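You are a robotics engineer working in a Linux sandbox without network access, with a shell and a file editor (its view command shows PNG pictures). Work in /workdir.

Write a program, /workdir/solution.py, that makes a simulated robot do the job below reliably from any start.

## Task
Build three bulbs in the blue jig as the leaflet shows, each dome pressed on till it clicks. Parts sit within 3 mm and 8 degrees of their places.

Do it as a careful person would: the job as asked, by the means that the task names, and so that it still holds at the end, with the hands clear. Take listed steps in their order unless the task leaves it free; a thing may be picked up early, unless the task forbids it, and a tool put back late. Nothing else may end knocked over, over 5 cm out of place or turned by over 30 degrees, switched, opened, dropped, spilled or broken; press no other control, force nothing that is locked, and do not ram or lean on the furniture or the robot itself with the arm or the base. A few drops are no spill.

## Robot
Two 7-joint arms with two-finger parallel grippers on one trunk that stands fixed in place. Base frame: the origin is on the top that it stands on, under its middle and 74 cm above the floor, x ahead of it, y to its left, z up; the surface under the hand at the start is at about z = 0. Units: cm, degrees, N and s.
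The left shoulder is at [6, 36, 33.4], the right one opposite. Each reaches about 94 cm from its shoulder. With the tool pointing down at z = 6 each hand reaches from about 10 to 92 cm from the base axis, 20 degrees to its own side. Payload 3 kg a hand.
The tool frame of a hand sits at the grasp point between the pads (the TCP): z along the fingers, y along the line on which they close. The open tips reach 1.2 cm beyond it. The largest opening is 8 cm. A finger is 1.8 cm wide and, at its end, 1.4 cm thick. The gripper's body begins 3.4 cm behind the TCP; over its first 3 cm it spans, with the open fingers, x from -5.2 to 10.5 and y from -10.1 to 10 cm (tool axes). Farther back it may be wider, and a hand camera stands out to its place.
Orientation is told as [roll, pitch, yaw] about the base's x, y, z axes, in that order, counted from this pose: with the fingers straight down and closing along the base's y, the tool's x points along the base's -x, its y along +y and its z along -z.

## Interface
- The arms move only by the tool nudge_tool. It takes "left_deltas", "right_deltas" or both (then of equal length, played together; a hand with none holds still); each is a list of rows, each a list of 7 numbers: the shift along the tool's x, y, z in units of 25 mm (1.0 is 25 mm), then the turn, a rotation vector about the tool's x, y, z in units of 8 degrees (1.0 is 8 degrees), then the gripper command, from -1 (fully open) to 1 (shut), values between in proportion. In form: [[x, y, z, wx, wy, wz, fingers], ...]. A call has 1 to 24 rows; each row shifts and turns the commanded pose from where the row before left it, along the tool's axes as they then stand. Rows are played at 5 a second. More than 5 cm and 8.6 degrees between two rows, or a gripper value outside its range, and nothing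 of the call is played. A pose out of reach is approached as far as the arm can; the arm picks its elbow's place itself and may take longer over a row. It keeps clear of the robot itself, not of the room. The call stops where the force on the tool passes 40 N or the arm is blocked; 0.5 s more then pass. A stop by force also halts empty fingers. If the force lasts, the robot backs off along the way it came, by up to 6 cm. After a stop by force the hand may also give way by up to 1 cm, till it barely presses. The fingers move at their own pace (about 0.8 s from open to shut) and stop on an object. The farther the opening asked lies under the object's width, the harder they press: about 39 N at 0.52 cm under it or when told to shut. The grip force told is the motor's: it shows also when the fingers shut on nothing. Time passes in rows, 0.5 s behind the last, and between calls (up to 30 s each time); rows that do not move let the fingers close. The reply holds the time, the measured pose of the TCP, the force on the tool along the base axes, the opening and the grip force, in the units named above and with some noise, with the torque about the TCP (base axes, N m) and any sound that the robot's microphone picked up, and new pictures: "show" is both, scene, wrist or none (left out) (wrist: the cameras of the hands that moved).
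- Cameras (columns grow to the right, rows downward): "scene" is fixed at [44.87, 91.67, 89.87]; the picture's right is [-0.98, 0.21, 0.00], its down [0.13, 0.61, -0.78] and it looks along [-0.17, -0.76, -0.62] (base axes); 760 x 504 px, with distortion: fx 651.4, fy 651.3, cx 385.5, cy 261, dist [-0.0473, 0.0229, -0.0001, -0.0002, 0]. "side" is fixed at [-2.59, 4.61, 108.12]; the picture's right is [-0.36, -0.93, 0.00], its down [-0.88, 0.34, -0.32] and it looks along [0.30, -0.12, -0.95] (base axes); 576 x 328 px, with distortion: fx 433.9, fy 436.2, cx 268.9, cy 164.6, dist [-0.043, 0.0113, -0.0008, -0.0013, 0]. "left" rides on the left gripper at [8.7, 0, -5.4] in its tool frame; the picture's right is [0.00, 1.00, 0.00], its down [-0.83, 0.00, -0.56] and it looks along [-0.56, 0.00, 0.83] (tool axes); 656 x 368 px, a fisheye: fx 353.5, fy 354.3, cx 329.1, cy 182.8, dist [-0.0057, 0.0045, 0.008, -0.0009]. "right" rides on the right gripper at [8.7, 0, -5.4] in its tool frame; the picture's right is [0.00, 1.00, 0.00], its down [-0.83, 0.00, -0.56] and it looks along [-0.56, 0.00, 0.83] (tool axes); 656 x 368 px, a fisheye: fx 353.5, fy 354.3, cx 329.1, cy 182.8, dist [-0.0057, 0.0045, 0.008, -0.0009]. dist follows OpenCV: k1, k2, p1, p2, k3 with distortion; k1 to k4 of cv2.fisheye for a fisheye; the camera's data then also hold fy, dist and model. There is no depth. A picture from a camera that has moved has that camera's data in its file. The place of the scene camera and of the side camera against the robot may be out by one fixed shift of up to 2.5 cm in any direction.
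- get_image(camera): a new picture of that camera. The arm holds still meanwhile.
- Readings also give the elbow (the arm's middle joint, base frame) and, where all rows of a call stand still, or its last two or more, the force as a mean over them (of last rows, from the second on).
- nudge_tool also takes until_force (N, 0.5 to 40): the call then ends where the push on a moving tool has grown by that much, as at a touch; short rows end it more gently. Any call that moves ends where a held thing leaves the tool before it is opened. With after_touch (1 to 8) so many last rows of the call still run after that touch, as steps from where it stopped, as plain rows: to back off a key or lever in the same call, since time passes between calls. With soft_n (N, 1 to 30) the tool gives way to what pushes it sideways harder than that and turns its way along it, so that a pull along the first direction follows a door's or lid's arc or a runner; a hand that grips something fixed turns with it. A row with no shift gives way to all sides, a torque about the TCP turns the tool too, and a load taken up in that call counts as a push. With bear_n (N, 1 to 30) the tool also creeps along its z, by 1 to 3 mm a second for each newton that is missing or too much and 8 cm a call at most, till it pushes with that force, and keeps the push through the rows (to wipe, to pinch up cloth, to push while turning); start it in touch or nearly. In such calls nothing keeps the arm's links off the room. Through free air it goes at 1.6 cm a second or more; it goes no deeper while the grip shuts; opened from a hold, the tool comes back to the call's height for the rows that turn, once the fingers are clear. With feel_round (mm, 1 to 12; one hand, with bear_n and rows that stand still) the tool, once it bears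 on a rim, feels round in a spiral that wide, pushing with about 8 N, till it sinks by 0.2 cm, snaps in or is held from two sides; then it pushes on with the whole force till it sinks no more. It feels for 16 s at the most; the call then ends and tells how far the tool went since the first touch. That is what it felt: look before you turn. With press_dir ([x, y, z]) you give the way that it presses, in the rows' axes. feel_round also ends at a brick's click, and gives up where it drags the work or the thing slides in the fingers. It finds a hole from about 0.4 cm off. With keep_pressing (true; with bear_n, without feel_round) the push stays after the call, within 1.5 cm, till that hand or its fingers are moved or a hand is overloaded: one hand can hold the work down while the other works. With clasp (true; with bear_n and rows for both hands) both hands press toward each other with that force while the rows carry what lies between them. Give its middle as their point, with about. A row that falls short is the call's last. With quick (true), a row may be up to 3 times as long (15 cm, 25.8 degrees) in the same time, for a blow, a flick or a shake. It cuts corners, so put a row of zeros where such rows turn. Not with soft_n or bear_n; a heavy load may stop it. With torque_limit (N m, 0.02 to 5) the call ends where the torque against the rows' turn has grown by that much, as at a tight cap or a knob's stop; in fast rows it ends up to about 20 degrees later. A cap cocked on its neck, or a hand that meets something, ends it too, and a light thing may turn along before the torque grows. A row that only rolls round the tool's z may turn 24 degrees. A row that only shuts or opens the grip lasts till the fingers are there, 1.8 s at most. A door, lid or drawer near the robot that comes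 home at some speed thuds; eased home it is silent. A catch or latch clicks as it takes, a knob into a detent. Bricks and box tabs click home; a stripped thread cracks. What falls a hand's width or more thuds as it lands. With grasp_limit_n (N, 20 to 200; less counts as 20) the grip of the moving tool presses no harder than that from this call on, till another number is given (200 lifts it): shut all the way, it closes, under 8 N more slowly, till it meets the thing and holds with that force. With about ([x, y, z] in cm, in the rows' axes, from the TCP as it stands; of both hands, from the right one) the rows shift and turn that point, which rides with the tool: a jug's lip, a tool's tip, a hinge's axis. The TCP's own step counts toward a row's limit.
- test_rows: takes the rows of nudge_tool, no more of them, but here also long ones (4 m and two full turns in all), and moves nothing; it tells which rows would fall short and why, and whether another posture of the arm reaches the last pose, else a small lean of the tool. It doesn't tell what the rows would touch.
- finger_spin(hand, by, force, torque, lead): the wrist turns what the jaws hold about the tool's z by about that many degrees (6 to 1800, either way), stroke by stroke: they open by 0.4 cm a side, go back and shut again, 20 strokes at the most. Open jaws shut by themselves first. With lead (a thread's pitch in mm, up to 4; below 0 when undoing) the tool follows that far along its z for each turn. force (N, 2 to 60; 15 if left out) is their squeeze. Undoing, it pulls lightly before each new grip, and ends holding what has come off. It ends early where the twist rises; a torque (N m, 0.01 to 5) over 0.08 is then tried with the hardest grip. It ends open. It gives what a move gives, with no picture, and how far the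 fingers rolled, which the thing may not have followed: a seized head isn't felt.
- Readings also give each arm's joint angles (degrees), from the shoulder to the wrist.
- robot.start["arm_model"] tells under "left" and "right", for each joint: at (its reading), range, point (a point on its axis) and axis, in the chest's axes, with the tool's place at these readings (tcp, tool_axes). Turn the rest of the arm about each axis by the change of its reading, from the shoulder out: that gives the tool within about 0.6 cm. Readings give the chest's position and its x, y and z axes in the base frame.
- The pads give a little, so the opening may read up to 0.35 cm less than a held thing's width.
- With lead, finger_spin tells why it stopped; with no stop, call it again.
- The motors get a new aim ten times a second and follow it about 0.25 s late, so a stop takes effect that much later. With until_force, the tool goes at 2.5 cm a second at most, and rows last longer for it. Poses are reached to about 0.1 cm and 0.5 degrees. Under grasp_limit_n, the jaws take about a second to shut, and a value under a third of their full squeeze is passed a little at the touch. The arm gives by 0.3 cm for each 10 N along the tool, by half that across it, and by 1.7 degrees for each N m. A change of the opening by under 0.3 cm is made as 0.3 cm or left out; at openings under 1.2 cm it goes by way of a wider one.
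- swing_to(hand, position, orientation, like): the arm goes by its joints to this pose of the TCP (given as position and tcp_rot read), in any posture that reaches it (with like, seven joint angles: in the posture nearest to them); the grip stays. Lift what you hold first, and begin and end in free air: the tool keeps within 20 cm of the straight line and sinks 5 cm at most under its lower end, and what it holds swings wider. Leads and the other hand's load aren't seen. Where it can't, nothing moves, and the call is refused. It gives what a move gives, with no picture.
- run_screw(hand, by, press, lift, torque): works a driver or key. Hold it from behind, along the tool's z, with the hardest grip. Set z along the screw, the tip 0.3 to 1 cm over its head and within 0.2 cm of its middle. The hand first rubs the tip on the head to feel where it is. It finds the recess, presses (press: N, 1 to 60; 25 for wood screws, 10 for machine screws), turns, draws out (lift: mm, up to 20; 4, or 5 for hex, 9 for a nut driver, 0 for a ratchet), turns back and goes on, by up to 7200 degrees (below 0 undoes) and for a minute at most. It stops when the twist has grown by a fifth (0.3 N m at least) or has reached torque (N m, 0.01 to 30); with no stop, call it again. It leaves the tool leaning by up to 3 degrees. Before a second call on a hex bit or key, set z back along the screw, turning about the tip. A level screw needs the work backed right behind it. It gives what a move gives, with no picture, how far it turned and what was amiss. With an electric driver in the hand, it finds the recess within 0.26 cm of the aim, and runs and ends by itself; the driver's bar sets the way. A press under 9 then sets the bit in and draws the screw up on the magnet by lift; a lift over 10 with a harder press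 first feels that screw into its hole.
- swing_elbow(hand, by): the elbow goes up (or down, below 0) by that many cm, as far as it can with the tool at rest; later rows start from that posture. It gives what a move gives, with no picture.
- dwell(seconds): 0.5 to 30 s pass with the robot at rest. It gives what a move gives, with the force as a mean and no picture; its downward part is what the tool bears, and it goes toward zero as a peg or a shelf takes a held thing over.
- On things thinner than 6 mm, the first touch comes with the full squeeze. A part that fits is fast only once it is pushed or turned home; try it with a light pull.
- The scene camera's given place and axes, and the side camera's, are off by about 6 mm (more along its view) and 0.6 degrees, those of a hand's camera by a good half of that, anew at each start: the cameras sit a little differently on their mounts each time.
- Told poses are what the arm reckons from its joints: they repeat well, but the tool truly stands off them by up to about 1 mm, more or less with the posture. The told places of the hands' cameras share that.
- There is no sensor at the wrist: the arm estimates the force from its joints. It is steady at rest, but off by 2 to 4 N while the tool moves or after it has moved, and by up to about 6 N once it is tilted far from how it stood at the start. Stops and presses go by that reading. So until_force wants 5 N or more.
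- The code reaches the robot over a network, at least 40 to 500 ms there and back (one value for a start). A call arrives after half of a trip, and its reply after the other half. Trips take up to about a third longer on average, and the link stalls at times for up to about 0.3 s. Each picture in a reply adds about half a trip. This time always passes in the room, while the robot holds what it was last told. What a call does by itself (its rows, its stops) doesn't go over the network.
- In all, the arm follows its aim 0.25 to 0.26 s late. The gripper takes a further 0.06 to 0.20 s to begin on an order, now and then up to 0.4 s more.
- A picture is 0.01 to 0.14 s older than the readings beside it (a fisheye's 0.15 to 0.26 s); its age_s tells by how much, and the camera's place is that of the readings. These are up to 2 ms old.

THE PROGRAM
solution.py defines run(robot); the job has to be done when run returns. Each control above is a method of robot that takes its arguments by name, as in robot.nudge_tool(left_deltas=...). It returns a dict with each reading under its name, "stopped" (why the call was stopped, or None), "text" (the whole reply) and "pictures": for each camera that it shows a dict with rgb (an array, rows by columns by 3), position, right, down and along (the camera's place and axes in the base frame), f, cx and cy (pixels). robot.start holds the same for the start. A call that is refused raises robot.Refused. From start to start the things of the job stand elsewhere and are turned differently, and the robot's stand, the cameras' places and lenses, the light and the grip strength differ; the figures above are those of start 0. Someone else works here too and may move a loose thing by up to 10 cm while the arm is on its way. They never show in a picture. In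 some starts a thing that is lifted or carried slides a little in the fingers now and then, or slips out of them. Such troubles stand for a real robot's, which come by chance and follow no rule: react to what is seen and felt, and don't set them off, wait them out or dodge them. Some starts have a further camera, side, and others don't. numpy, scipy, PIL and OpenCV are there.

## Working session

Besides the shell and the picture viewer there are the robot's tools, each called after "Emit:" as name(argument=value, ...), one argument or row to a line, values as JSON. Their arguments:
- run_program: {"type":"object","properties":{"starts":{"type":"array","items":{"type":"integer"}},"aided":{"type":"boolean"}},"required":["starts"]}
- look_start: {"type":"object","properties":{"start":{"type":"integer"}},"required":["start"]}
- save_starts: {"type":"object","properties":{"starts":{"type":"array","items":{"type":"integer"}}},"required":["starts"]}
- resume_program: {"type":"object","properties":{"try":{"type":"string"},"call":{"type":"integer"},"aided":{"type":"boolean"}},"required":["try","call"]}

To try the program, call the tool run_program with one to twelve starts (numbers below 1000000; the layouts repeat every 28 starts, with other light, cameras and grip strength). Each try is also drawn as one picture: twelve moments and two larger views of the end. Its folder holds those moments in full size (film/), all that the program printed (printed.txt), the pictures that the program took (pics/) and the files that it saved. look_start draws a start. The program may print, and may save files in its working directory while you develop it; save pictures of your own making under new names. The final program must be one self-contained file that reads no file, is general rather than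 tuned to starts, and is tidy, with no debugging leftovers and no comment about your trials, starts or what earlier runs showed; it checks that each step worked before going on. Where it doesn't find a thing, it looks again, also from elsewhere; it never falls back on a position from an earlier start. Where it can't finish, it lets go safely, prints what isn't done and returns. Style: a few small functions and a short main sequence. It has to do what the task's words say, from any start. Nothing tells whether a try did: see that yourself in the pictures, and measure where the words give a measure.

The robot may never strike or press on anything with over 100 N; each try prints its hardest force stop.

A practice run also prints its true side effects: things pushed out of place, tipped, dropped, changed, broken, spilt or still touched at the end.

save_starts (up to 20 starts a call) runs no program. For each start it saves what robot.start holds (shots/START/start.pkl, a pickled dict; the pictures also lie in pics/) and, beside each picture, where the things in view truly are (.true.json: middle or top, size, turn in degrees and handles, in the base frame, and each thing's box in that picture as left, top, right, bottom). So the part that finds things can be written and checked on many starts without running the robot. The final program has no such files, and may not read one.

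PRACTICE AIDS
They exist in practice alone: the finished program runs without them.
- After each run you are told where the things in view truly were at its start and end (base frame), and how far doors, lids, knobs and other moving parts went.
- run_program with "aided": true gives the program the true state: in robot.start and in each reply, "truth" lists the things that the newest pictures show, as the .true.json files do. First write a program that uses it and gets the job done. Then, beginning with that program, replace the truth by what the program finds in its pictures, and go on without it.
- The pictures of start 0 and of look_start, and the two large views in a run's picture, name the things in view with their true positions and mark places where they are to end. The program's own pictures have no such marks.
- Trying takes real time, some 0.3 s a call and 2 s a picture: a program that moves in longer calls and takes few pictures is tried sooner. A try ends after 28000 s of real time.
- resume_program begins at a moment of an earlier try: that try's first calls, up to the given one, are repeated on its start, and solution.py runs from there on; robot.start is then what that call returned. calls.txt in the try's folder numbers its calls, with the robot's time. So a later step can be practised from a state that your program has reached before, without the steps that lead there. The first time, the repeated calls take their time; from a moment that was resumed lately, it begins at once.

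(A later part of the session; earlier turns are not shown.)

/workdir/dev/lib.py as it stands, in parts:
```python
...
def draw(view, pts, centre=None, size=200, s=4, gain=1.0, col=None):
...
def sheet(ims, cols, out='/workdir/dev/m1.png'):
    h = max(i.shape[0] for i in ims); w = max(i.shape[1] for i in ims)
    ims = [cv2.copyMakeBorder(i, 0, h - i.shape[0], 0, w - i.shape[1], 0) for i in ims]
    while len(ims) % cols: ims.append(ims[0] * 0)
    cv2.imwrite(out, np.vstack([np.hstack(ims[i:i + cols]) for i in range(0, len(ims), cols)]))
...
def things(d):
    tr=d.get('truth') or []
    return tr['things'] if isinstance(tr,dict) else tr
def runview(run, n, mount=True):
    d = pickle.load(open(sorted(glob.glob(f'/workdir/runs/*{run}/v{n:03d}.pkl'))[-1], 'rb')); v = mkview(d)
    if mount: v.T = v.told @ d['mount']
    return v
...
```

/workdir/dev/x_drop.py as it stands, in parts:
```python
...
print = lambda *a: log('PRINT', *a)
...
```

```bash
cd /workdir && cat src/70_plan.py
```

```text
# ---------------------------------------------------------------- planning how a part is carried

MEETING = [52, 0, 30]       # above this place, a part is passed from hand to hand


class Grasp:
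    """A way to hold a part: the tool's pose in the part's frame."""

    def __init__(self, kind, tool, play, width=None):
        self.kind, self.tool = kind, tool
        self.width = width or (kind.width if kind is not DRIVER else np.abs(tool[:2, 1]) @ [1.6, 0.9])
        self.opening = min(self.width + play, 8.0)
        self.load = carried(inv(tool), kind.balls)
        self.by_edges = kind is DRIVER and self.width > 1.2


class Plan:
    """An arm, a part and a grasp, the part's goal (in a socket or on the top) and the postures above both ends."""

    def __init__(self, cost, arm, part, grasp, goal, socket, pick, place):
        self.cost, self.arm, self.part, self.grasp = cost, arm, part, grasp
        self.goal, self.socket, self.pick, self.place = goal, socket, pick, place
        self.over = above_goal(goal @ grasp.tool, part.kind, goal, grasp.load)


class Stroke:
    """An arm that draws a part along with shut fingers: its posture, the tool's pose on the part, and the shift."""

    def __init__(self, cost, arm, part, posture, start, shift):
        self.cost, self.arm, self.part = cost, arm, part
        self.posture, self.start, self.shift = posture, start, shift


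def grasps(bench, part, step, leans, play=2.1, over=0.2):
    """The grasps whose fingers close level and point downward, with their tips at least that far over the floor."""
    for angle, lean in grid(range(0, 360, step), leans):
        R, grip = pointing(angle, lean), np.interp(abs(lean), [0, 90], part.kind.grip)
        tcp = -0.6 * (part.kind.width < 2) * R[:, 2] * [1, 1, 0] + (grip + np.abs(R[2]) @ [0.9, 0, 1.2]) * Z
        T = part.T @ pose(tcp, R)
        if abs(T[2, 1]) < 0.2 and T[2, 2] < -0.45:
            short = bench.floor(part.middle) + over - lowest(carried(T, finger_balls(0)))
            yield Grasp(part.kind, inv(part.T) @ shifted(T, max(short, 0) * Z), play)


def cap_grasps(bench, body, play):
    """The grasps that take a body by its cap when it lies or stands on its head."""
    tips = bench.floor(body.middle) + (4.4 if body.on_head else 0.2)
    for angle, lean in grid([0, 180], [45, -45, 55] if body.on_head else [0, 20, -20]):
        T = pose(apply(body.T, 1.6 * Z), pointing(yaw_of(body.T[:3, 1]) + 90 + angle, lean))
        T = above(T, (finger_balls(0), tips))
        if clearance(carried(T, PALM), body.solids) > GRAZING:
            yield Grasp(BODY, inv(body.T) @ T, play, 2.4)


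def shifting_grasps(bench, part):
    step, leans = 15, [0, 18, -18, 25, -25, 32, -32, 40, -40, 45, 50, 55, 60]
    if not part.upright:
        step, leans = 90, [25, 33, 40, 50, 60, -25, -33, -40, tilt_of(part.T), -tilt_of(part.T)]
    ways = [(2.1, 0.2)] if bench.margin == ROOMY else [(2.1, 0.2), (0.9, 0.2)] + [(0.9, 0.4)] * (not part.upright)
    found = [grasp for way in ways for grasp in grasps(bench, part, step, leans, *way)]
    if part.kind is BODY and not part.upright:
        found += cap_grasps(bench, part, ways[-1][0] + 0.5)
    return found


def above(T, *needs):
    """T raised till each of the sets of balls, given in the tool's frame, is over its height."""
    return shifted(T, max(height - lowest(carried(T, balls)) for balls, height in needs) * Z)


def slant(arm, T):
    """Near an arm's base or the mast the hand comes down from farther out: so far, across the line of its closing."""
    base, place = arm.base if arm.side * T[1, 3] > 0 else arm.other.base, T[:3, 3] * [1, 1, 0]
    from_base = np.clip(2.5 - clearance(carried(T, finger_balls(0)), arm.keep_out), 0, 2.5) * unit(place - base)
    from_mast = np.clip(21 - 2 * np.linalg.norm(place), 0, 6) * unit(place)
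    across = unit(np.cross(T[:3, 1], Z))
    return across @ (from_base + from_mast) * across


def above_part(arm, T):
    return above(shifted(T, slant(arm, T)), (hand_balls(8), LOOSE_HEIGHT + TRAVEL_MARGIN))


def above_goal(T, kind, goal, load):
    under = goal[2, 3] + (0 if goal[2, 3] < 1 else 4.0 if kind is DRIVER else 1.9 if kind is BODY else 1.1)
    return above(T, (hand_balls(8), max(goal[2, 3] + kind.height + 1.0, LOOSE_HEIGHT)), (load, under + 1.7))


def room_on_way(T, top, hand, solids, load=np.zeros((0, 4))):
    """The least gap to the solids on the straight way up from T to top."""
    way = np.array([between(T, top, share) for share in np.linspace(0, 1, 5)])
    over_top = lowest(carried(T, hand[:len(PALM)])) - 0.1
    return min(clearance(carried(way, np.vstack([hand, load])), solids, 2.0).min(),
               over_top if over_top > TIGHT else -np.inf)


def visit(arm, T, top, hand, solids, margin, load=np.zeros((0, 4))):
    """The posture at top from which the tool can go straight down to T, and its cost."""
    room = room_on_way(T, top, hand, solids, load)
    if room < margin or clearance(carried(T, hand), arm.keep_out) < min(margin, 0):
        return None, np.inf
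    q, cost = arm.posture([top, T], hand, solids, min(margin, 0))
    return q, cost + 1.5 * max(1.5 - room, 0) + (180 - tilt_of(T)) / 24


def pick_posture(arm, bench, part, grasp):
    T = part.T @ grasp.tool
    return visit(arm, T, above_part(arm, T), hand_balls(grasp.opening), bench.solids([part]), bench.margin)


def place_posture(arm, bench, part, grasp, goal, socket):
    T = goal @ grasp.tool
    solids = bench.solids([part] + ([] if socket is None else bench.bulbs[socket]))
    load = grasp.load[carried(T, grasp.load)[:, 2] > (0 if socket is None else 5.5)]
    top, hand = above_goal(T, part.kind, goal, grasp.load), hand_balls(min(grasp.width + 1.4, 8))
    return visit(arm, T, top, hand, solids, max(bench.margin, TIGHT), load)


def unhandiness(arm, T):
    """A quick guess at what the arm's posture costs with the tool at T."""
    out = T[:3, 3] - arm.base
    return (abs(wrap(yaw_of(-T[:3, 0]) - yaw_of(out))) / 120 + abs(np.hypot(*out[:2]) - 52) / 25
            + (180 - tilt_of(T)) / 24)


def risk(arm, part, grasp):
    """The cost of taking a driver askew or a body by its cap, and of a grasp like one that has failed."""
    missed = sum(other is arm and gap(T, part.T @ grasp.tool)[1] < 20 for other, T in part.missed)
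    askew = (part.kind is DRIVER) * (abs(grasp.tool[0, 1]) + 3 * abs(grasp.tool[0, 1] * grasp.tool[1, 1]))
    return askew + 3 * (grasp.width < part.kind.width / 2) + (4 * missed if missed < 2 else np.inf)


def best_plan(bench, part, options, enough=4, later=lambda goal: 0):
    """The cheapest of the first few options (arm, grasp, goal, socket, extra cost) that can be carried out."""
    def guess(option):
        arm, grasp, goal, _, extra = option
        return extra + unhandiness(arm, part.T @ grasp.tool) + unhandiness(arm, goal @ grasp.tool)

    picks, places, plans = {}, {}, []
    for arm, grasp, goal, socket, extra in sorted((option for option in options if option[-1] < np.inf), key=guess):
        if (arm, grasp) not in picks:
            picks[arm, grasp] = pick_posture(arm, bench, part, grasp)
        pick, pick_cost = picks[arm, grasp]
        if pick is None:
            continue
        key = arm, tuple((goal @ grasp.tool).round(2).flat)
        if key not in places:
            places[key] = place_posture(arm, bench, part, grasp, goal, socket)
        place, place_cost = places[key]
        if place is not None and later(goal) < np.inf:
            change = np.abs(pick - place)
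            cost = pick_cost + place_cost + extra + later(goal) + change[2:6].max() / 100 + 5 * (change[0] > 150)
            plans.append(Plan(cost, arm, part, grasp, goal, socket, pick, place))
            if sum(max(3 / max(plan.cost, 3), 0.15) for plan in plans) >= enough:
                break
    return min(plans, key=lambda plan: plan.cost, default=None)


def fitting_grasps(bench, part):
    """Sets of grasps for putting the part in: the plain ones first, then those for a socket near an arm's base."""
    leans = [10, -10, 18, -18, 25, -25, 32, -32]
    ways = [(180, [0]), (180, leans), (90, [0] + leans)] if part.kind is DRIVER else [(15, [0, 18, -18]), (15, leans)]
    return [list(grasps(bench, part, *way)) for way in ways if part.upright]


def plan_fitting(arms, bench, part, sockets, enough=4):
    """A plan that takes the part straight to one of the sockets."""
    def suits(holds, socket):
        goal = bench.seat(part.kind, socket)
        return any(place_posture(arm, bench, part, grasp, goal, socket)[0] is not None for grasp, arm in holds)

    turns = [0] if part.kind is DRIVER else [0, 180] if part.kind is BODY else range(0, 360, 30)
    sets = [list(product(found, [arm for arm in arms if arm.calibrated])) for found in fitting_grasps(bench, part)]
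    options = []
    for socket in sockets:
        goals = [bench.seat(part.kind, socket) @ pose(rotation=turn(Z, angle)) for angle in turns]
        for grasp, arm in next((holds for holds in sets if suits(holds, socket)), []):
            cost = risk(arm, part, grasp)
            options += [(arm, grasp, goal, socket, cost) for goal in goals]
    return best_plan(bench, part, options, enough)


def free_spots(arms, bench, part, count=10):
    """Places on the bare top with room round them, each with its cost."""
    spots = bench.jig[:3, 3] + grid(np.arange(-17, 18, 2), np.arange(-50, 51, 2), [0])
    solids = bench.solids([part]) + [drum(pose(arm.base), 14, (0, 20)) for arm in arms]
    solids.append(box(bench.jig, (-14, 14), (-5, 5), (0, 11)))
    room = clearance(np.stack([balls_of(spots + z * Z, 0) for z in (1, 6)], 1), solids, 10.0)
    off_reach = np.min([np.abs(np.linalg.norm(spots - arm.base, axis=1) - 52) for arm in arms], 0)
    cost = (10 - room) / 2 + off_reach / 20 + np.linalg.norm(spots - part.middle, axis=1) / 40
    cost[room < 4.5] = np.inf
    for _ in range(count):
        best = cost.argmin()
        if np.isfinite(cost[best]):
            yield spots[best], cost[best]
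        cost[np.linalg.norm(spots - spots[best], axis=1) < 7] = np.inf


def plan_shifting(arms, bench, part, rest=np.eye(4), enough=4):
    """A plan that sets the part down, upright or at rest as given, on a free spot from which it can go on."""
    holds = []
    for arm in arms:
        ranked = sorted(((arm, grasp, risk(arm, part, grasp)) for grasp in shifting_grasps(bench, part)),
                        key=lambda hold: hold[2] + unhandiness(arm, part.T @ hold[1].tool))
        holds += islice((hold for hold in ranked if pick_posture(arm, bench, part, hold[1])[0] is not None), 10)
    without, costs = bench.but(margin=ROOMY, parts=[other for other in bench.parts if other is not part]), {}

    def later(goal):
        there = Part(part.kind, goal)
        key = tuple((goal[:3, 3] if there.upright and part.kind is not DRIVER else goal).round(1).flat)
        if key not in costs:
            plan = (plan_fitting_later(arms, without, there) if there.upright
                    else plan_shifting(arms, without, there, enough=0))
            costs[key] = plan.cost if plan else np.inf
        return costs[key]

    goals = [(stood(rest, part.kind, spot, angle, 0), cost)
             for spot, cost in free_spots(arms, bench, part) for angle in range(0, 360, 30)]
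    return best_plan(bench, part, [(arm, grasp, goal, None, cost + more) for arm, grasp, cost in holds
                                   for goal, more in goals], enough, later)


def plan_passing(arms, bench, plate):
    """A plan that takes a plate that lies on its knob by the edge, and holds the knob out toward the other arm."""
    tools = [pose(rotation=turn(Z, angle) @ turn(Y, lean)) @ pose(-0.55 * Z)
             for angle, lean in grid(range(0, 360, 15), [0, 18, -18, 33, -33, 45, -45])]
    holds = [Grasp(PLATE, T, 1.4, 5.05) for T in tools if abs((plate.T @ T)[2, 1]) < 0.2
             and lowest(carried(plate.T @ T, finger_balls(5))) > bench.floor(plate.middle) + 0.15]
    rolls = turn(Z, [40, 130, 220, 310])
    goals = {arm: [pose(MEETING, turn(X, 90 * arm.side) @ roll) for roll in rolls] for arm in arms}
    return best_plan(bench, plate, [(arm, grasp, goal, None, risk(arm, plate, grasp) + tilt_of(grasp.tool) / 15)
                                    for arm, grasp in product(arms, holds) for goal in goals[arm]], 1)


def plan_freeing(arms, bench, part, enough=4):
    """A plan that stands the part on a free spot, or else brings it into a pose from which that can be done."""
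    if part.on_head and part.kind is PLATE:
        return plan_passing(arms, bench, part)
    if part.on_head:
        for _ in range(12):     # being round, it may be thought of as turned any way
            part.T = part.T @ pose(rotation=turn(Z, 30))
            plan = plan_shifting(arms, bench, part, lying(Y, 90, 5.0, 2.85), 1)
            if plan:
                return plan
        return None
    plan = plan_shifting(arms, bench, part, enough=enough)
    if plan or part.upright:
        return plan
    return plan_shifting(arms, bench, part, shifted(part.T, -bench.floor(part.middle) * Z), 1)


def touching(point, R):
    """The tool's pose with the lowest edge of the shut fingers at the point."""
    return pose(point - R @ [0.9 * np.clip(-R[2, 0] * 10, -1, 1), 0, 1.2], R)


def drag_shifts(arms, bench, part):
    """The ways in which the part is free to slide: first those after which it can be grasped, and the roomiest."""
    def free(shift):
        gaps = clearance(np.array([balls + [*(share * shift[:2]), 0.2, 0] for share in (0, 0.3, 0.6, 1)]), solids)
        return gaps.min() > min(gaps[0], 0) - 0.1 and gaps[-1] > 0 and tried.count(tuple(shift)) < 2

    def still_tight(shift):
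        there = Part(part.kind, shifted(part.T, shift))
        parts = [there if other is part else other for other in bench.parts]
        return plan_freeing(arms, bench.but(parts=parts, margin=TIGHT), there, 0) is None

    solids, balls, shifts = bench.solids([part]), carried(part.T, part.kind.balls), circle(5, 0, 12)
    room = clearance(balls_of(part.middle * [1, 1, 0] + 7 * Z + shifts, 0)[:, None], solids + arms[0].keep_out, 20.0)
    tried = [tuple(shift) for middle, shift in bench.strokes if np.linalg.norm(middle - part.middle) < 1]
    return sorted(filter(free, shifts[np.argsort(-room)]), key=still_tight)[:5]


def drag_points(part, shift):
    """Where the fingertips may start: on the part's middle or its end; behind a body, or else on top of its rim."""
    balls, way = carried(part.T, part.kind.balls), unit(shift)
    if part.kind is BODY:
        axis, high = part.T[:3, 2], balls[balls[:, 2] + balls[:, 3] > 3.2]
        behind = (high[:, 3] - (high[:, :3] - part.middle) @ way).max() + 1.7
        rim = apply(part.T, BODY.height * Z) + BODY.width / 2 * unit(Z - axis[2] * axis)
        return part.middle - behind * way + 0.8 * Z, rim - 0.4 * way
    tops = balls[:, :3] + balls[:, 3:] * Z
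    tops = tops[tops[:, 2] > tops[:, 2].max() - 0.1]
    return tops.mean(0), tops[(tops @ shift).argmax()]


def plan_dragging(arms, bench, part):
    """A stroke that draws the part out of a place that is too tight for a grasp."""
    if part.kind.width > 2 and (part.upright or part.on_head):
        return None
    solids, hand = bench.solids([part]), hand_balls(0)
    for choice, shift in product((0, 1), drag_shifts(arms, bench, part)):
        point = drag_points(part, shift)[choice]
        starts = [touching(point, pointing(*way)) for way in grid(range(0, 360, 15), [0, 20, -20, 35, -35, 50, 55])]
        visits = [(*visit(arm, T, above_part(arm, T), hand, solids, TIGHT), arm, T) for T in starts for arm in arms
                  if room_on_way(T, shifted(T, shift), hand, solids) > TIGHT]
        strokes = [Stroke(cost, arm, part, q, T, shift) for q, cost, arm, T in visits if q is not None]
        if strokes:
            return min(strokes, key=lambda stroke: stroke.cost)
    return None


def plan_fitting_later(arms, bench, part):
    """How the part could be fitted when its turn comes, with the bodies standing in the jig."""
    stage = KINDS.index(part.kind)
    later = bench.but(parts=[other for other in bench.parts if KINDS.index(other.kind) > stage],
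                      bulbs=[bulb or [Part(BODY, bench.seat(BODY, i))] for i, bulb in enumerate(bench.bulbs)])
    return plan_fitting(arms, later, part, [i for i, bulb in enumerate(bench.bulbs) if len(bulb) <= stage], 0)


def in_the_way(bench, parts, places):
    """The other parts that stand near these parts or places, the nearest first."""
    wanted = np.array([part.middle for part in parts] + places)
    away = {other: np.linalg.norm(wanted - other.middle, axis=1).min()
            for other in bench.parts if other not in parts and not other.moved}
    return [other for other in sorted(away, key=away.get) if away[other] < 14]


def plans_for(arms, bench, kind):
    """What might be done next to get a part of this kind into the jig, the most fitting first."""
    def freeing(parts):
        benches = [bench.but(margin=margin) for margin in (ROOMY, TIGHT, GRAZING)]
        return (plan_freeing(arms, narrow, part) for narrow in benches for part in parts)

    yield from (plan_dragging(arms, bench, part) for part in bench.parts if len(part.missed) > 3)
    for part in bench.parts if kind is BODY else []:        # what the bodies would box in is taken away beforehand
        near = (np.abs(apply(inv(bench.jig), part.middle)[:2]) < [PITCH + 18, 18]).all()
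        if part.kind is not BODY and near and not plan_fitting_later(arms, bench, part):
            yield from freeing([part])
            yield from freeing(in_the_way(bench, [part], []))
            yield plan_dragging(arms, bench, part)
    sockets = bench.open_sockets(kind)
    parts = sorted(bench.loose(kind), key=lambda part: np.linalg.norm(part.middle - bench.jig[:3, 3]))
    yield from (plan_fitting(arms, bench, part, sockets) for part in parts)
    yield from freeing(parts + in_the_way(bench, parts, [bench.seat(BODY, i)[:3, 3] for i in sockets]))
    yield from (plan_dragging(arms, bench, part) for part in parts)


def choose_plan(arms, bench, kind):
    return next(filter(None, plans_for(arms, bench, kind)), None)
```

```bash
cd /workdir && for s in 486 487 490 492 493; do echo "== $s"; grep -n "NOTE drop plate" runs/050_start$s/log.txt | head -3; grep -A14 "NOTE drop plate" runs/050_start$s/log.txt | grep -v "pic " | cut -c1-170 | head -30; done; cat dev/lib.py | head -60
```

```text
== 486
180: 381  624.8  NOTE drop plate [ 28. -14.  12.]
250: 563  940.7  NOTE drop plate [ 25. -13.  11.]
 381  624.8  NOTE drop plate [ 28. -14.  12.]
 384  628.8  PRINT Trying again, as staged slip.
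 384  628.8  recover  
 386  631.4    search   [body driver plate dome] [ 29.07 -12.83  11.89] 36
 386  631.4  check  <plan left <plate [ 29.22 -12.97   7.1 ] yaw-90 tilt0.0 m1.00 d21> cost4.1 sock1 goal[ 29.22 -12.97   7.1 ] g[ -2. -18. -15.]>
 391  636.4      ! row 3  F by as much  [ 29.63 -13.37  10.83] w 0.0 
 392  637.2    press = 0.91 
 396  641.6    ! row 3  F by as much  [ 29.13 -12.85  10.83] w 1.89 
 396  641.6    STUCK something is in the way to the plate
 396  641.6  PRINT Trying again, as something is in the way to the plate.
 396  641.6  recover  
 397  642.6    search   [body driver plate dome] [ 29.13 -12.85  10.83] 36
--
 563  940.7  NOTE drop plate [ 25. -13.  11.]
 566  944.6  PRINT Trying again, as staged slip.
 566  944.6  recover  
 568  947.9    search   [body driver plate dome] [ 29.13 -12.93  11.  ] 36
 571  951.4  check  <plan left <plate [ 29.22 -12.97   7.1 ] yaw-90 tilt0.0 m1.00 d21> cost0.7 sock1 goal[ 29.22 -12.97   7.1 ] g[  0.   0. -45.]>
 576  958.6      ! row 3  F by as much  [ 29.29 -13.1   10.61] w 0.0 
 577  959.4    press = 0.91 
 581  963.5    ! row 3  F by as much  [ 29.23 -13.03  10.59] w 1.89 
 581  963.5    STUCK something is in the way to the plate
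 581  963.5  PRINT Trying again, as something is in the way to the plate.
 581  963.5  recover  
 582  964.5    search   [body driver plate dome] [ 29.23 -13.03  10.59] 36
== 487
256: 543 1014.0  NOTE drop plate [ 31. -44.  15.]
355: 744 1328.0  NOTE drop plate [ 30. -44.  14.]
 543 1014.0  NOTE drop plate [ 31. -44.  15.]
 546 1018.0  PRINT Trying again, as staged slip.
 546 1018.0  recover  
 548 1020.7    search   [body driver plate dome] [ 29.03 -44.26  14.93] 36
 548 1020.7  check  <plan right <plate [ 29.02 -44.21   7.1 ] yaw-88 tilt0.0 m1.00 d21> cost5.4 sock0 goal[ 29.02 -44.21   7.1 ] g[  -0.   -0. -150.]>
 554 1029.0    press = -1.00 
 558 1033.8    ! row 3   F by as muc  [ 28.97 -44.21   9.31] w 1.92 
 558 1033.8    STUCK something is in the way to the plate
 558 1033.8  PRINT Trying again, as something is in the way to the plate.
 558 1033.8  recover  
 559 1034.9    search   [body driver plate dome] [ 28.97 -44.21   9.31] 36
--
 744 1328.0  NOTE drop plate [ 30. -44.  14.]
 747 1331.9  PRINT Trying again, as staged slip.
 747 1331.9  recover  
 749 1335.0    search   [body driver plate dome] [ 29.05 -44.22  13.62] 36
== 490
218: 483  923.8  NOTE drop plate [24. -8. 11.]
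249: 573 1095.0  NOTE drop plate [ 28. -12.  11.]
 483  923.8  NOTE drop plate [24. -8. 11.]
 486  928.1  PRINT Trying again, as staged slip.
 486  928.1  recover  
 488  930.9    search   [body driver plate dome] [24.45 -6.91 11.4 ] 36
 488  930.9  check  <plan left <plate [24.41 -6.91  7.1 ] yaw-89 tilt0.0 m1.00 d21> cost4.2 sock2 goal[24.41 -6.91  7.1 ] g[ -0.  -0. -90.]>
 492  936.5      ! row 3  F by as much  [24.34 -7.06 10.62] w 0.0 
 493  937.4    press = 0.92 
 497  942.0    ! row 3  F by as much  [24.35 -7.02 10.64] w 1.9 
 497  942.0    STUCK something is in the way to the plate
 497  942.0  PRINT Trying again, as something is in the way to the plate.
 497  942.0  recover  
 498  943.1    search   [body driver plate dome] [24.35 -7.02 10.64] 36
--
 573 1095.0  NOTE drop plate [ 28. -12.  11.]
 576 1099.2  PRINT Trying again, as staged slip.
 576 1099.2  recover  
 578 1102.0    search   [body driver plate dome] [24.43 -6.93 11.39] 36
 581 1105.9  check  <plan left <plate [24.41 -6.91  7.1 ] yaw-89 tilt0.0 m1.00 d21> cost1.2 sock2 goal[24.41 -6.91  7.1 ] g[ -0.   0. -60.]>
 586 1113.9      ! row 3  F by as much  [24.44 -7.06 10.63] w 0.0 
 587 1114.8    press = 0.93 
 591 1119.5    ! row 3  F by as much  [24.38 -7.01 10.63] w 1.9 
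 591 1119.5    STUCK something is in the way to the plate
 591 1119.5  PRINT Trying again, as something is in the way to the plate.
 591 1119.5  recover  
 592 1120.7    search   [body driver plate dome] [24.38 -7.01 10.63] 36
== 492
301: 664 1269.7  NOTE drop plate [ 34. -76.  12.]
313: 687 1310.0  NOTE drop plate [ 30. -43.  13.]
 664 1269.7  NOTE drop plate [ 34. -76.  12.]
 667 1273.6  PRINT Trying again, as staged slip.
 667 1273.6  recover  
 669 1276.4    search   [body driver plate dome] [ 39.95 -73.67  11.9 ] 36
 672 1280.9  inspect   <plate [ 35.23 -75.58  -0.  ] yaw-0 tilt0.0 m0.91 d38>
 675 1285.7  pick  <plan right <plate [ 35.17 -75.57   0.02] yaw-0 tilt0.0 m0.97 d21> cost6.2 sock1 goal[ 29.19 -42.97   7.1 ] g[ -0.  -0. -75.]>
 679 1291.4    REFIT plate True moved [ 0.01 -0.03  0.03] err [-0.02  0.   -0.05] tilt 0.0/2 yaw 0/119.0
 683 1301.5  REFUSED swing_to right from T[ 35.12 -75.58  10.2 ][  0.   -0.2 -75. ] [-48.8  15.   -4.5 139.2   2.7  25.8  19.3] to [ 30.96 -42.88  14.92] [-118.63   11.7 
 684 1305.1  REFUSED swing_to right from T[ 42.76 -65.08  12.87][  5.2 -27.  -45.4] [-84.4  13.7  53.3 146.9  78.3  -1.3 -66.7] to [ 30.96 -42.88  14.92] [-118.63   11.7 
 687 1310.0  NOTE drop plate [ 30. -43.  13.]
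 690 1314.0  PRINT Trying again, as staged slip.
 690 1314.0  recover  
 692 1316.8    search   [body driver plate dome] [ 29.21 -43.01  13.41] 36
 692 1316.8  check  <plan right <plate [ 29.19 -42.97   7.1 ] yaw-89 tilt0.0 m0.97 d21> cost6.2 sock1 goal[ 29.19 -42.97   7.1 ] g[ -0.  -0. -75.]>
 696 1322.3      ! row 2   F by as muc  [ 29.23 -42.96  10.59] w 0.0 
 697 1323.2    press = 0.89 
 701 1327.6    ! row 2   F by as muc  [ 29.18 -42.96  10.56] w 1.89 
 701 1327.6    STUCK something is in the way to the plate
 701 1327.6  PRINT Trying again, as something is in the way to the plate.
 701 1327.6  recover  
 702 1328.7    search   [body driver plate dome] [ 29.18 -42.96  10.56] 36
== 493
241: 498  904.9  NOTE drop plate [ 23. -16.  11.]
270: 564 1012.1  NOTE drop plate [ 30. -23.  15.]
 498  904.9  NOTE drop plate [ 23. -16.  11.]
 501  908.9  PRINT Trying again, as staged slip.
 501  908.9  recover  
 503  911.6    search   [body driver plate dome] [ 27.59 -13.75  10.96] 36
 503  911.6  check  <plan left <plate [ 29.2  -13.04   7.1 ] yaw-92 tilt0.0 m1.00 d22> cost0.8 sock1 goal[ 29.2  -13.04   7.1 ] g[ -0.  -0. -75.]>
 508  918.3    press = -1.00 
 514  925.4    STUCK the fingers have missed the plate
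 514  925.4  PRINT Trying again, as the fingers have missed the plate.
 514  925.4  recover  
 515  926.5    search   [body driver plate dome] [ 29.18 -13.06   8.74] 36
 518  930.5  inspect   <plate [ 23.11 -15.32  -0.01] yaw0 tilt0.0 m0.99 d40>
 521  934.4  pick  <plan left <plate [ 23.13 -15.29   0.01] yaw0 tilt0.0 m1.00 d22> cost3.8 sock1 goal[ 29.2  -13.04   7.1 ] g[  26.    3. -163.]>
--
 564 1012.1  NOTE drop plate [ 30. -23.  15.]
 567 1016.2  PRINT Trying again, as staged slip.
 567 1016.2  recover  
 569 1018.9    search   [body driver plate dome] [ 29.19 -22.06  14.9 ] 36
 569 1018.9  check  <plan right <plate [ 29.16 -21.84   7.1 ] yaw-91 tilt0.0 m1.00 d21> cost9.0 sock2 goal[ 29.16 -21.84   7.1 ] g[ 14. -14.  89.]>
 574 1025.3      ! row 5   F by as muc  [ 29.26 -21.38   9.56] w 0.0 
 575 1026.3    press = -0.36 
 579 1030.6    ! row 2   F by as muc  [ 29.18 -22.06  10.81] w 1.89 
 579 1030.6    STUCK something is in the way to the plate
 579 1030.6  PRINT Trying again, as something is in the way to the plate.
 579 1030.6  recover  
 580 1031.7    search   [body driver plate dome] [ 29.18 -22.06  10.81] 36
import pickle, time, glob, json, sys, os
for _f in sorted(glob.glob('/workdir/src/*.py')): exec(compile(open(_f).read(), _f, 'exec'))
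np.set_printoptions(precision=2, suppress=True, linewidth=200)
def loadview(f, off=None):
    d = pickle.load(open(f, 'rb')); v = View(d['pic'], tool=pose(d['p'], d['R'])); v.d = d
    if off is not None: v.T = v.told @ twist(off)
    return v
def draw(view, pts, centre=None, size=200, s=4, gain=1.0, col=None):
    im = np.clip(view.rgb[:, :, ::-1] * gain, 0, 255).astype(np.uint8)
    px = [view.project(p) if p.shape[-1] == 3 else p for p in pts]
    c = np.concatenate([p.reshape(-1, 2) for p in px]).mean(0) if centre is None else view.project(centre)
    w, h = (size, size) if np.isscalar(size) else size
    o = np.round(c - [w / 2, h / 2])
    M = np.array([[s, 0, -o[0] * s], [0, s, -o[1] * s]], float)
    im = cv2.warpAffine(im, M, (int(w * s), int(h * s)), flags=cv2.INTER_CUBIC)
    cols = [(0, 0, 255), (0, 255, 0), (255, 255, 0), (255, 0, 255), (0, 255, 255), (255, 128, 0)]
    for i, p in enumerate(px):
        for q in p.reshape(-1, 2): cv2.circle(im, tuple(int(a) for a in np.round((q - o) * s * 4)), 4, cols[i % 6], -1, cv2.LINE_AA, 2)
    return im[::-1, ::-1].copy()
def sheet(ims, cols, out='/workdir/dev/m1.png'):
    h = max(i.shape[0] for i in ims); w = max(i.shape[1] for i in ims)
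    ims = [cv2.copyMakeBorder(i, 0, h - i.shape[0], 0, w - i.shape[1], 0) for i in ims]
    while len(ims) % cols: ims.append(ims[0] * 0)
    cv2.imwrite(out, np.vstack([np.hstack(ims[i:i + cols]) for i in range(0, len(ims), cols)]))
def mkview(d, off=None):
    v = View(d['pic']); v.tool = pose(d['p'], d['R']); v.d = d
    if off is not None: v.T = v.told @ twist(off)
    if 'w' in d: hide_fingers(v, v.tool, d['w'])
    return v
def loadview(f, off=None): return mkview(pickle.load(open(f, 'rb')), off)
def show_edges(v, shape, T, size=260, s=2.5, gain=1.0, centre=None):
    e = shape(apply(inv(T), v.eye)); P = apply(T, e[:, 0]); ok = v.shows(v.project(P))
    return draw(v, [P[~ok], P[ok]], size=size, s=s, gain=gain, centre=centre)
def things(d):
    tr=d.get('truth') or []
    return tr['things'] if isinstance(tr,dict) else tr
def runview(run, n, mount=True):
    d = pickle.load(open(sorted(glob.glob(f'/workdir/runs/*{run}/v{n:03d}.pkl'))[-1], 'rb')); v = mkview(d)
    if mount: v.T = v.told @ d['mount']
    return v
def calls_of(run):
    f=open(sorted(glob.glob(f'/workdir/runs/*{run}/calls.pkl'))[-1],'rb'); out=[]
    try:
        while True: out.append(pickle.load(f))
    except EOFError: return out
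```

```bash
cd /workdir && for s in 489 494 484; do echo "== $s"; grep -n "NOTE drop" runs/050_start$s/log.txt | head -5; n=$(grep -n "NOTE drop" runs/050_start$s/log.txt | tail -1 | cut -d: -f1); tail -n +$n runs/050_start$s/log.txt | cut -c1-190 | head -42; done
```

```text
== 489
49: 125  247.4  NOTE drop body [ 17. -26.  14.]
77: 187  369.0  NOTE drop body [ 37. -44.  17.]
91: 210  418.5  NOTE drop body [ 28. -44.  11.]
 210  418.5  NOTE drop body [ 28. -44.  11.]
 213  423.6  PRINT Trying again, as staged slip.
 213  423.6  recover  
 215  426.4    search   [body driver plate dome] [ 29.22 -46.76  10.98] 36
 219  433.7      pic 33 r T[ 36.82 -50.89  28.29][  7.7  33.6 -24.9]
 219  433.7  inspect   <body [ 28.22 -41.89   0.85] yaw79 tilt55.5 m0.66 d38>
 222  440.2    pic 34 r T[ 33.22 -38.15  15.48][ 1.4 34.3 -4.7]
 222  440.2    STUCK the body is gone
 222  440.2  PRINT Trying again, as the body is gone.
 222  440.2  recover  
 222  440.2    search   [body driver plate dome] [ 33.22 -38.15  15.48] 36
 225  444.8      pic 35 r T[ 40.74 -38.29  28.25][ 1.1 34.1 -3.7]
 228  451.6      pic 36 r T[ 45.13 -27.03  28.27][-3.5 34.2 12.3]
 231  460.8      pic 37 r T[ 13.71 -53.89  28.25][ 19.7  29.9 -64.7]
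 231  460.8  inspect   <body [ 28.91 -42.25   2.11] yaw75 tilt71.5 m0.92 d40>
 234  468.8    pic 38 r T[ 34.39 -38.01  15.45][ 1.5 34.2 -4. ]
 234  468.8    STUCK the body is gone
 234  468.8  PRINT Trying again, as the body is gone.
 234  468.8  recover  
 234  468.8    search   [body driver plate dome] [ 34.39 -38.01  15.45] 36
 237  473.4      pic 39 r T[ 41.22 -38.27  28.27][ 1.3 34.1 -3.5]
 240  479.4      pic 40 r T[ 44.62 -26.47  28.2 ][-4.2 33.9 13.6]
 243  488.1      pic 41 r T[ 14.37 -53.32  28.24][ 19.   30.5 -62.2]
 243  488.1  inspect   <body [ 28.84 -42.33   2.23] yaw75 tilt73.0 m0.95 d39>
 246  496.0    pic 42 r T[ 34.39 -38.05  15.38][ 1.3 34.3 -4. ]
 246  496.0    STUCK the body is gone
 246  496.0  PRINT Trying again, as the body is gone.
 246  496.0  recover  
 246  496.0    search   [body driver plate dome] [ 34.39 -38.05  15.38] 36
 249  500.8      pic 43 r T[ 41.24 -38.23  28.25][ 1.2 34.1 -3.5]
 252  507.0      pic 44 r T[ 44.62 -26.47  28.2 ][-4.  33.9 13.5]
 255  515.7      pic 45 r T[ 14.37 -53.33  28.26][ 18.9  30.4 -62.2]
 255  515.7  inspect   <body [ 28.83 -42.37   2.25] yaw75 tilt73.2 m0.93 d39>
 258  523.4    pic 46 r T[ 34.34 -38.05  15.49][ 1.1 33.9 -4. ]
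 258  523.4    STUCK the body is gone
 258  523.4  PRINT Trying again, as the body is gone.
 258  523.4  recover  
 258  523.4    search   [body driver plate dome] [ 34.34 -38.05  15.49] 36
 261  528.0      pic 47 r T[ 41.26 -38.28  28.23][ 1.  34.3 -3.6]
 264  534.1      pic 48 r T[ 44.62 -26.48  28.26][-4.  34.1 13.4]
 267  542.7      pic 49 r T[ 14.34 -53.29  28.29][ 19.1  30.2 -62.1]
 267  542.7  inspect   <body [ 28.85 -42.34   2.21] yaw75 tilt72.8 m0.91 d39>
== 494
59: 143  315.9  NOTE drop body [ 25. -66.  11.]
 143  315.9  NOTE drop body [ 25. -66.  11.]
 146  321.7  PRINT Trying again, as staged slip.
 146  321.7  recover  
 148  324.6    search   [body driver plate dome] [ 24.36 -66.83  11.48] 36
 151  328.9      pic 24 r T[ 29.16 -74.05  28.27][ 17.5  31.1 -57. ]
 151  328.9  inspect   <body [ 25.03 -66.21   1.15] yaw-0 tilt0.0 m0.51 d36>
 154  333.7    pic 25 r T[ 27.26 -69.75  12.91][ 17.2  31.2 -56.2]
 154  333.7    STUCK the body is gone
 154  333.7  PRINT Trying again, as the body is gone.
 154  333.7  recover  
 155  336.4    search   [body driver plate dome] [ 27.26 -69.75  12.91] 36
 158  339.6      pic 26 r T[ 31.29 -75.02  28.27][ 17.2  31.4 -55.2]
 158  339.6  inspect   <body [ 24.93 -66.24   1.15] yaw-0 tilt0.0 m0.56 d37>
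 161  344.7    pic 27 r T[ 27.12 -69.77  13.01][ 17.2  31.3 -56.1]
 161  344.7    STUCK the body is gone
 161  344.7  PRINT Trying again, as the body is gone.
 161  344.7  recover  
 162  347.3    search   [body driver plate dome] [ 27.12 -69.77  13.01] 36
 165  350.7      pic 28 r T[ 31.25 -75.07  28.31][ 17.   31.3 -55.1]
 165  350.7  inspect   <body [ 24.92 -66.21   1.16] yaw-0 tilt0.0 m0.53 d37>
 168  355.9    pic 29 r T[ 27.08 -69.77  12.94][ 17.2  31.3 -56.1]
 168  355.9    STUCK the body is gone
 168  355.9  PRINT Trying again, as the body is gone.
 168  355.9  recover  
 169  358.7    search   [body driver plate dome] [ 27.08 -69.77  12.94] 36
 172  362.0      pic 30 r T[ 31.27 -75.02  28.26][ 17.   31.3 -55.6]
 172  362.0  inspect   <body [ 24.9  -66.26   1.14] yaw0 tilt0.0 m0.54 d37>
 175  367.1    pic 31 r T[ 27.08 -69.81  12.94][ 17.4  31.6 -56.1]
 175  367.1    STUCK the body is gone
 175  367.1  PRINT Trying again, as the body is gone.
 175  367.1  recover  
 176  369.7    search   [body driver plate dome] [ 27.08 -69.81  12.94] 36
 179  373.0      pic 32 r T[ 31.3  -75.03  28.27][ 17.1  31.4 -55.1]
 179  373.0  inspect   <body [ 24.93 -66.26   1.15] yaw0 tilt0.0 m0.53 d37>
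 182  378.2    pic 33 r T[ 27.15 -69.8   12.97][ 17.1  31.2 -56.1]
 182  378.2    STUCK the body is gone
 182  378.2  PRINT Trying again, as the body is gone.
 182  378.2  recover  
 183  380.8    search   [body driver plate dome] [ 27.15 -69.8   12.97] 36
 186  384.1      pic 34 r T[ 31.27 -74.97  28.26][ 17.   31.3 -55.1]
 186  384.1  inspect   <body [ 24.91 -66.25   1.15] yaw-0 tilt0.0 m0.52 d37>
 189  389.4    pic 35 r T[ 27.13 -69.78  12.96][ 17.1  31.2 -56.2]
== 484
60: 160  377.2  NOTE drop body [ 30. -33.  12.]
86: 233  532.9  NOTE drop body [ 30. -34.  11.]
 233  532.9  NOTE drop body [ 30. -34.  11.]
 236  538.1  PRINT Trying again, as staged slip.
 236  538.1  recover  
 238  540.9    search   [body driver plate dome] [ 29.22 -34.25  10.98] 36
 242  548.9      pic 42 r T[ 37.65 -32.51  28.32][-1.9 34.1  6.2]
 245  553.6      pic 43 r T[ 26.62 -34.09  28.27][-1.6 34.1  5.2]
 248  559.0      pic 44 r T[ 48.61 -31.    28.27][-1.9 34.2  6.5]
 251  565.8      pic 45 r T[  3.47 -55.15  28.29][ 29.   25.4 -94.4]
 254  571.2      pic 46 r T[ 42.49 -72.94  28.31][ 13.6  32.4 -44.2]
 258  579.2      pic 47 r T[13.73  4.07 28.29][-23.6  28.5  76.6]
 262  588.1      pic 48 r T[  3.2  -70.66  28.28][ 28.2  26.1 -91.4]
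 266  597.5      pic 49 r T[  5.1  -17.4   27.24][-22.5  39.9  85.5]
 269  604.5      pic 50 r T[52.96  9.39 28.3 ][-13.   32.3  43. ]
 274  617.2      pic 51 r T[ 51.98 -81.88  28.32][ 13.3  32.3 -43.7]
 278  624.0      pic 52 r T[ 53.28 -45.09  28.25][ 11.4  32.9 -37.3]
 281  630.4      pic 53 r T[  2.7  -84.63  28.32][ 27.8  26.  -90.7]
 285  637.5      pic 54 r T[17.38 12.02 28.27][-6.1 33.9 20.1]
 289  644.0      pic 55 r T[ 53.28 -18.93  28.26][-13.9  32.2  45.9]
 289  644.0  inspect   <body [11.38 -6.8  -0.05] yaw0 tilt0.0 m0.99 d38>
 292  650.5    pic 56 r T[12.07 -2.74 11.76][-23.7  28.6  76.9]
 292  650.5    pocket_turn = 3.00 
 292  650.5  pick  <plan left <body [11.34 -6.84 -0.13] yaw3 tilt0.0 m0.94 d21> cost4.5 sock0 goal[ 29.24 -34.2    1.2 ] g[ 14.  14. -89.]>
 299  667.9    pic 57 l T[11.35 -6.87 10.34][ 13.5  14.4 -86.3]
 299  667.9    REFIT body True moved [0.07 0.15 0.03] err [ 0.01  0.11 -0.09] tilt 0.0/0 yaw 3/-177.0
 306  680.9  insert  <plan left <body [11.41 -6.69 -0.09] yaw3 tilt0.0 m0.94 d21> cost4.5 sock0 goal[ 29.24 -34.2    1.2 ] g[ 14.  14. -89.]>
 308  682.1    pic 58 l T[ 29.21 -34.21  11.09][ 0.  18.  -0.2]
 308  682.1    HELD body m0.91 w5.66 prior err [0.12 0.01 0.1 ] err [ 0.1   0.12 -0.03] tilt 0.6/0 yaw 90/-90.0
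 308  682.1    SEAT shift [-0.    0.17  0.01] err [-0.03  0.17 -0.02] REL [-0.13  0.05  0.01]
 311  687.5    ! row 11  F by as muc  [ 29.02 -34.18   7.37] w 5.66 foot 1.24
 313  689.9  check  <plan left <body [ 29.24 -34.2    1.2 ] yaw-90 tilt0.0 m0.94 d21> cost4.5 sock0 goal[ 29.24 -34.03   1.2 ] g[ 14.  14. -89.]>
 316  692.7    pic 59 l T[ 33.21 -33.02  12.42][-5.5 33.6 17.6]
 316  692.7    pocket_turn = 0.00 
 316  692.7  inspect   <dome [ 40.94 -33.08  -0.  ] yaw-0 tilt0.0 m0.88 d24>
 319  699.0    pic 60 l T[ 44.68 -31.34  12.96][-8.1 33.6 26. ]
 319  699.0  pick  <plan right <dome [ 41.03 -32.95   0.01] yaw-0 tilt0.0 m0.92 d23> cost11.5 sockNone goal[ 20.2 -77.    0. ] g[  0.   0. -30.]>
 326  717.1    pic 61 r T[ 41.02 -32.99  10.15][ -0.1  -0.1 -30.2]
 326  717.1    REFIT dome True moved [-0.01 -0.18 -0.  ] err [ 0.02 -0.03 -0.04] tilt 0.0/0 yaw -0/-118.0
 330  726.0  set_down  <plan right <dome [ 41.02 -33.13   0.01] yaw-0 tilt0.0 m0.92 d23> cost11.5 sockNone goal[ 20.2 -77.    0. ] g[  0.   0. -30.]>
 334  731.7    pic 62 r T[ 20.28 -77.     8.64][  0.    0.2 -59.9]
 334  731.7    HELD dome m0.80 w5.54 prior err [-0.13  0.03 -0.05] err [-0.07  0.01  0.03] tilt 0.3/0 yaw -30/-148.0
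 337  738.9    ! row 8   F by as muc  [ 20.31 -77.03   1.65] w 5.54 foot -0.07
 339  742.0  inspect   <dome [ 40.99 -33.08   0.  ] yaw-0 tilt0.0 m0.87 d38>
```

```bash
cd /workdir && cat > dev/m050.py <<'EOF'
exec(open('/workdir/dev/lib.py').read())
ims=[]
for run,n,c in (('050_start489',34,[29,-40,4]),('050_start489',37,[29,-40,4]),('050_start494',25,[25,-66,6]),('050_start494',26,[25,-66,6])):
    v=runview(run,n); 
    for t in things(v.d):
        if 'body' in t['name'] and np.linalg.norm(np.array(t['centre'])-c)<6: print(run,n,{k:t[k] for k in t if k not in('box',)})
    near=np.linalg.norm(v.eye-c)<25
    ims.append(draw(v,[np.array([c],float)],centre=np.array(c,float),size=260 if near else 130,s=1.6 if near else 3.2))
sheet(ims,4)
EOF
python3 dev/m050.py; tail -n +150 runs/050_start484/log.txt | cut -c1-200 | grep -v " pic " | head -40
```

```text
050_start489 34 {'name': 'bulb body', 'centre': [29.2, -39.8, 4.6], 'size': [5.7, 5.7, 6.8], 'yaw': 97.0, 'tilt': 54, 'foot_top_z': [0.0, 9.2]}
050_start489 37 {'name': 'bulb body', 'centre': [29.2, -39.8, 4.6], 'size': [5.7, 5.7, 6.8], 'yaw': 97.0, 'tilt': 54, 'foot_top_z': [0.0, 9.2]}
050_start494 25 {'name': 'bulb body', 'centre': [25.3, -66.4, 6.6], 'size': [5.7, 5.7, 6.8], 'yaw': -86.0, 'tilt': 0, 'foot_top_z': [3.2, 10.0]}
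050_start494 26 {'name': 'bulb body', 'centre': [25.3, -66.4, 6.6], 'size': [5.7, 5.7, 6.8], 'yaw': -86.0, 'tilt': 0, 'foot_top_z': [3.2, 10.0]}
 382  812.5  REFUSED swing_to right from T[45.84  2.83 10.14][-0.   0.1 30.2] [ 45.6  22.8  -1.3 125.9   0.9  31.4  13.5] to [ 41.86 -16.95  25.13] [-84.54  14.95 118.34 136.4  158.   -27.   -90.71] o
 383  815.8  REFUSED swing_to right from T[55.15 -3.96 21.01][ 37.5 -18.6  -7.4] [-18.2  18.4  57.1 131.1  79.1   2.7 -38.3] to [ 41.86 -16.95  25.13] [-84.54  14.95 118.34 136.4  158.   -27.   -90.71
 387  823.6  insert  <plan right <body [45.87  2.88 -0.14] yaw-15 tilt0.0 m0.93 d21> cost4.8 sock1 goal[ 29.2 -43.    1.2] g[ 0.  0. 45.]>
 389  824.8    HELD body m0.81 w5.70 prior err [-0.06 -0.    0.16] err [-0.06  0.01  0.1 ] tilt 0.9/0 yaw -91/90.0
 389  824.8    SEAT shift [ 0.01 -0.01 -0.04] err [-0.01 -0.    0.04] REL [ 0.05 -0.01 -0.06]
 392  830.2    ! row 11 : F by as mu  [ 29.27 -43.07   6.98] w 5.7 foot 1.13
 394  832.6  check  <plan right <body [ 29.2 -43.    1.2] yaw-90 tilt0.0 m0.93 d21> cost4.8 sock1 goal[ 29.21 -43.01   1.2 ] g[ 0.  0. 45.]>
 398  840.9    pocket_turn = 0.00 
 398  840.9  inspect   <body [ 27.16 -37.72   2.32] yaw175 tilt85.5 m0.93 d35>
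 401  858.1  drag  <stroke right <body [ 27.08 -37.76   2.03] yaw174 tilt82.8 m0.81 d21> T[ 20.62 -37.1    7.14][ 23.5  -9.7 133.3] [-2.5   4.33  0.  ]>
 407  886.6    ! row 4   F by as muc  [ 20.59 -37.07   7.23] w 0.0 
 409  891.7    STUCK the right hand didn't get to its place
 409  891.7  PRINT Trying again, as the right hand didn't get to its place.
 409  891.7  recover  
 410  893.0    search   [body driver plate dome] [ 20.07 -36.05   7.16] 36
 410  893.0  inspect   <body [ 27.08 -37.76   2.03] yaw174 tilt82.8 m0.81 d21>
 414  914.7  drag  <stroke left <body [ 26.66 -37.49   1.04] yaw172 tilt73.3 m0.73 d23> T[ 21.19 -37.02   7.22][ -40.9  -17.  -129.8] [-2.5   4.33  0.  ]>
 423  947.5    ! row 5  F by as much  [ 21.18 -37.09   7.26] w 0.0 
 426  953.8  inspect   <body [ 24.23 -33.29   1.04] yaw172 tilt73.3 m0.73 d23>
 430  959.9  NOTE plan18s
 430  959.9  drag  <stroke left <body [ 25.88 -33.06   1.07] yaw-162 tilt73.8 m0.94 d23> T[ 20.71 -34.99   7.2 ][ -40.9  -17.  -129.8] [-4.33  2.5   0.  ]>
 436  989.4    ! row 5  F by as much  [ 20.75 -35.02   7.21] w 0.0 
 438  994.5    STUCK the left hand didn't get to its place
 438  994.5  PRINT Trying again, as the left hand didn't get to its place.
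 438  994.5  recover  
 439  995.8    search   [body driver plate dome] [ 18.42 -33.59   7.2 ] 36
 439  995.8  NOTE plan16s
 439  995.8  inspect   <body [ 25.88 -33.06   1.07] yaw-162 tilt73.8 m0.94 d23>
 443 1018.6  drag  <stroke left <body [ 24.97 -33.15   0.83] yaw-149 tilt70.9 m0.96 d23> T[ 20.46 -36.08   7.2 ][-19.6  47.3  42. ] [0. 5. 0.]>
 449 1039.1    ! row 5  F by as much  [ 20.42 -36.16   6.99] w 0.0 
 452 1045.4  inspect   <body [ 24.93 -28.15   0.83] yaw-149 tilt70.9 m0.96 d23>
 456 1050.5  drag  <stroke left <body [ 25.83 -30.84   1.04] yaw-163 tilt73.4 m0.96 d23> T[ 21.25 -27.72   4.72][-39.   39.   83.7] [-0. -5.  0.]>
 464 1076.7    STUCK the left hand didn't get to its place
 464 1076.7  PRINT Trying again, as the left hand didn't get to its place.
 464 1076.7  recover  
 465 1078.6    search   [body driver plate dome] [ 21.25 -29.11   4.13] 36
 465 1078.6  inspect   <body [ 25.83 -30.84   1.04] yaw-163 tilt73.4 m0.96 d23>
 469 1093.6  drag  <stroke left <body [ 25.81 -30.98   1.11] yaw-158 tilt74.2 m0.93 d22> T[ 23.6  -28.53   4.73][-39.   39.   83.7] [-2.5  -4.33  0.  ]>
 477 1121.1    STUCK the left hand didn't get to its place
 477 1121.1  PRINT Trying again, as the left hand didn't get to its place.
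```

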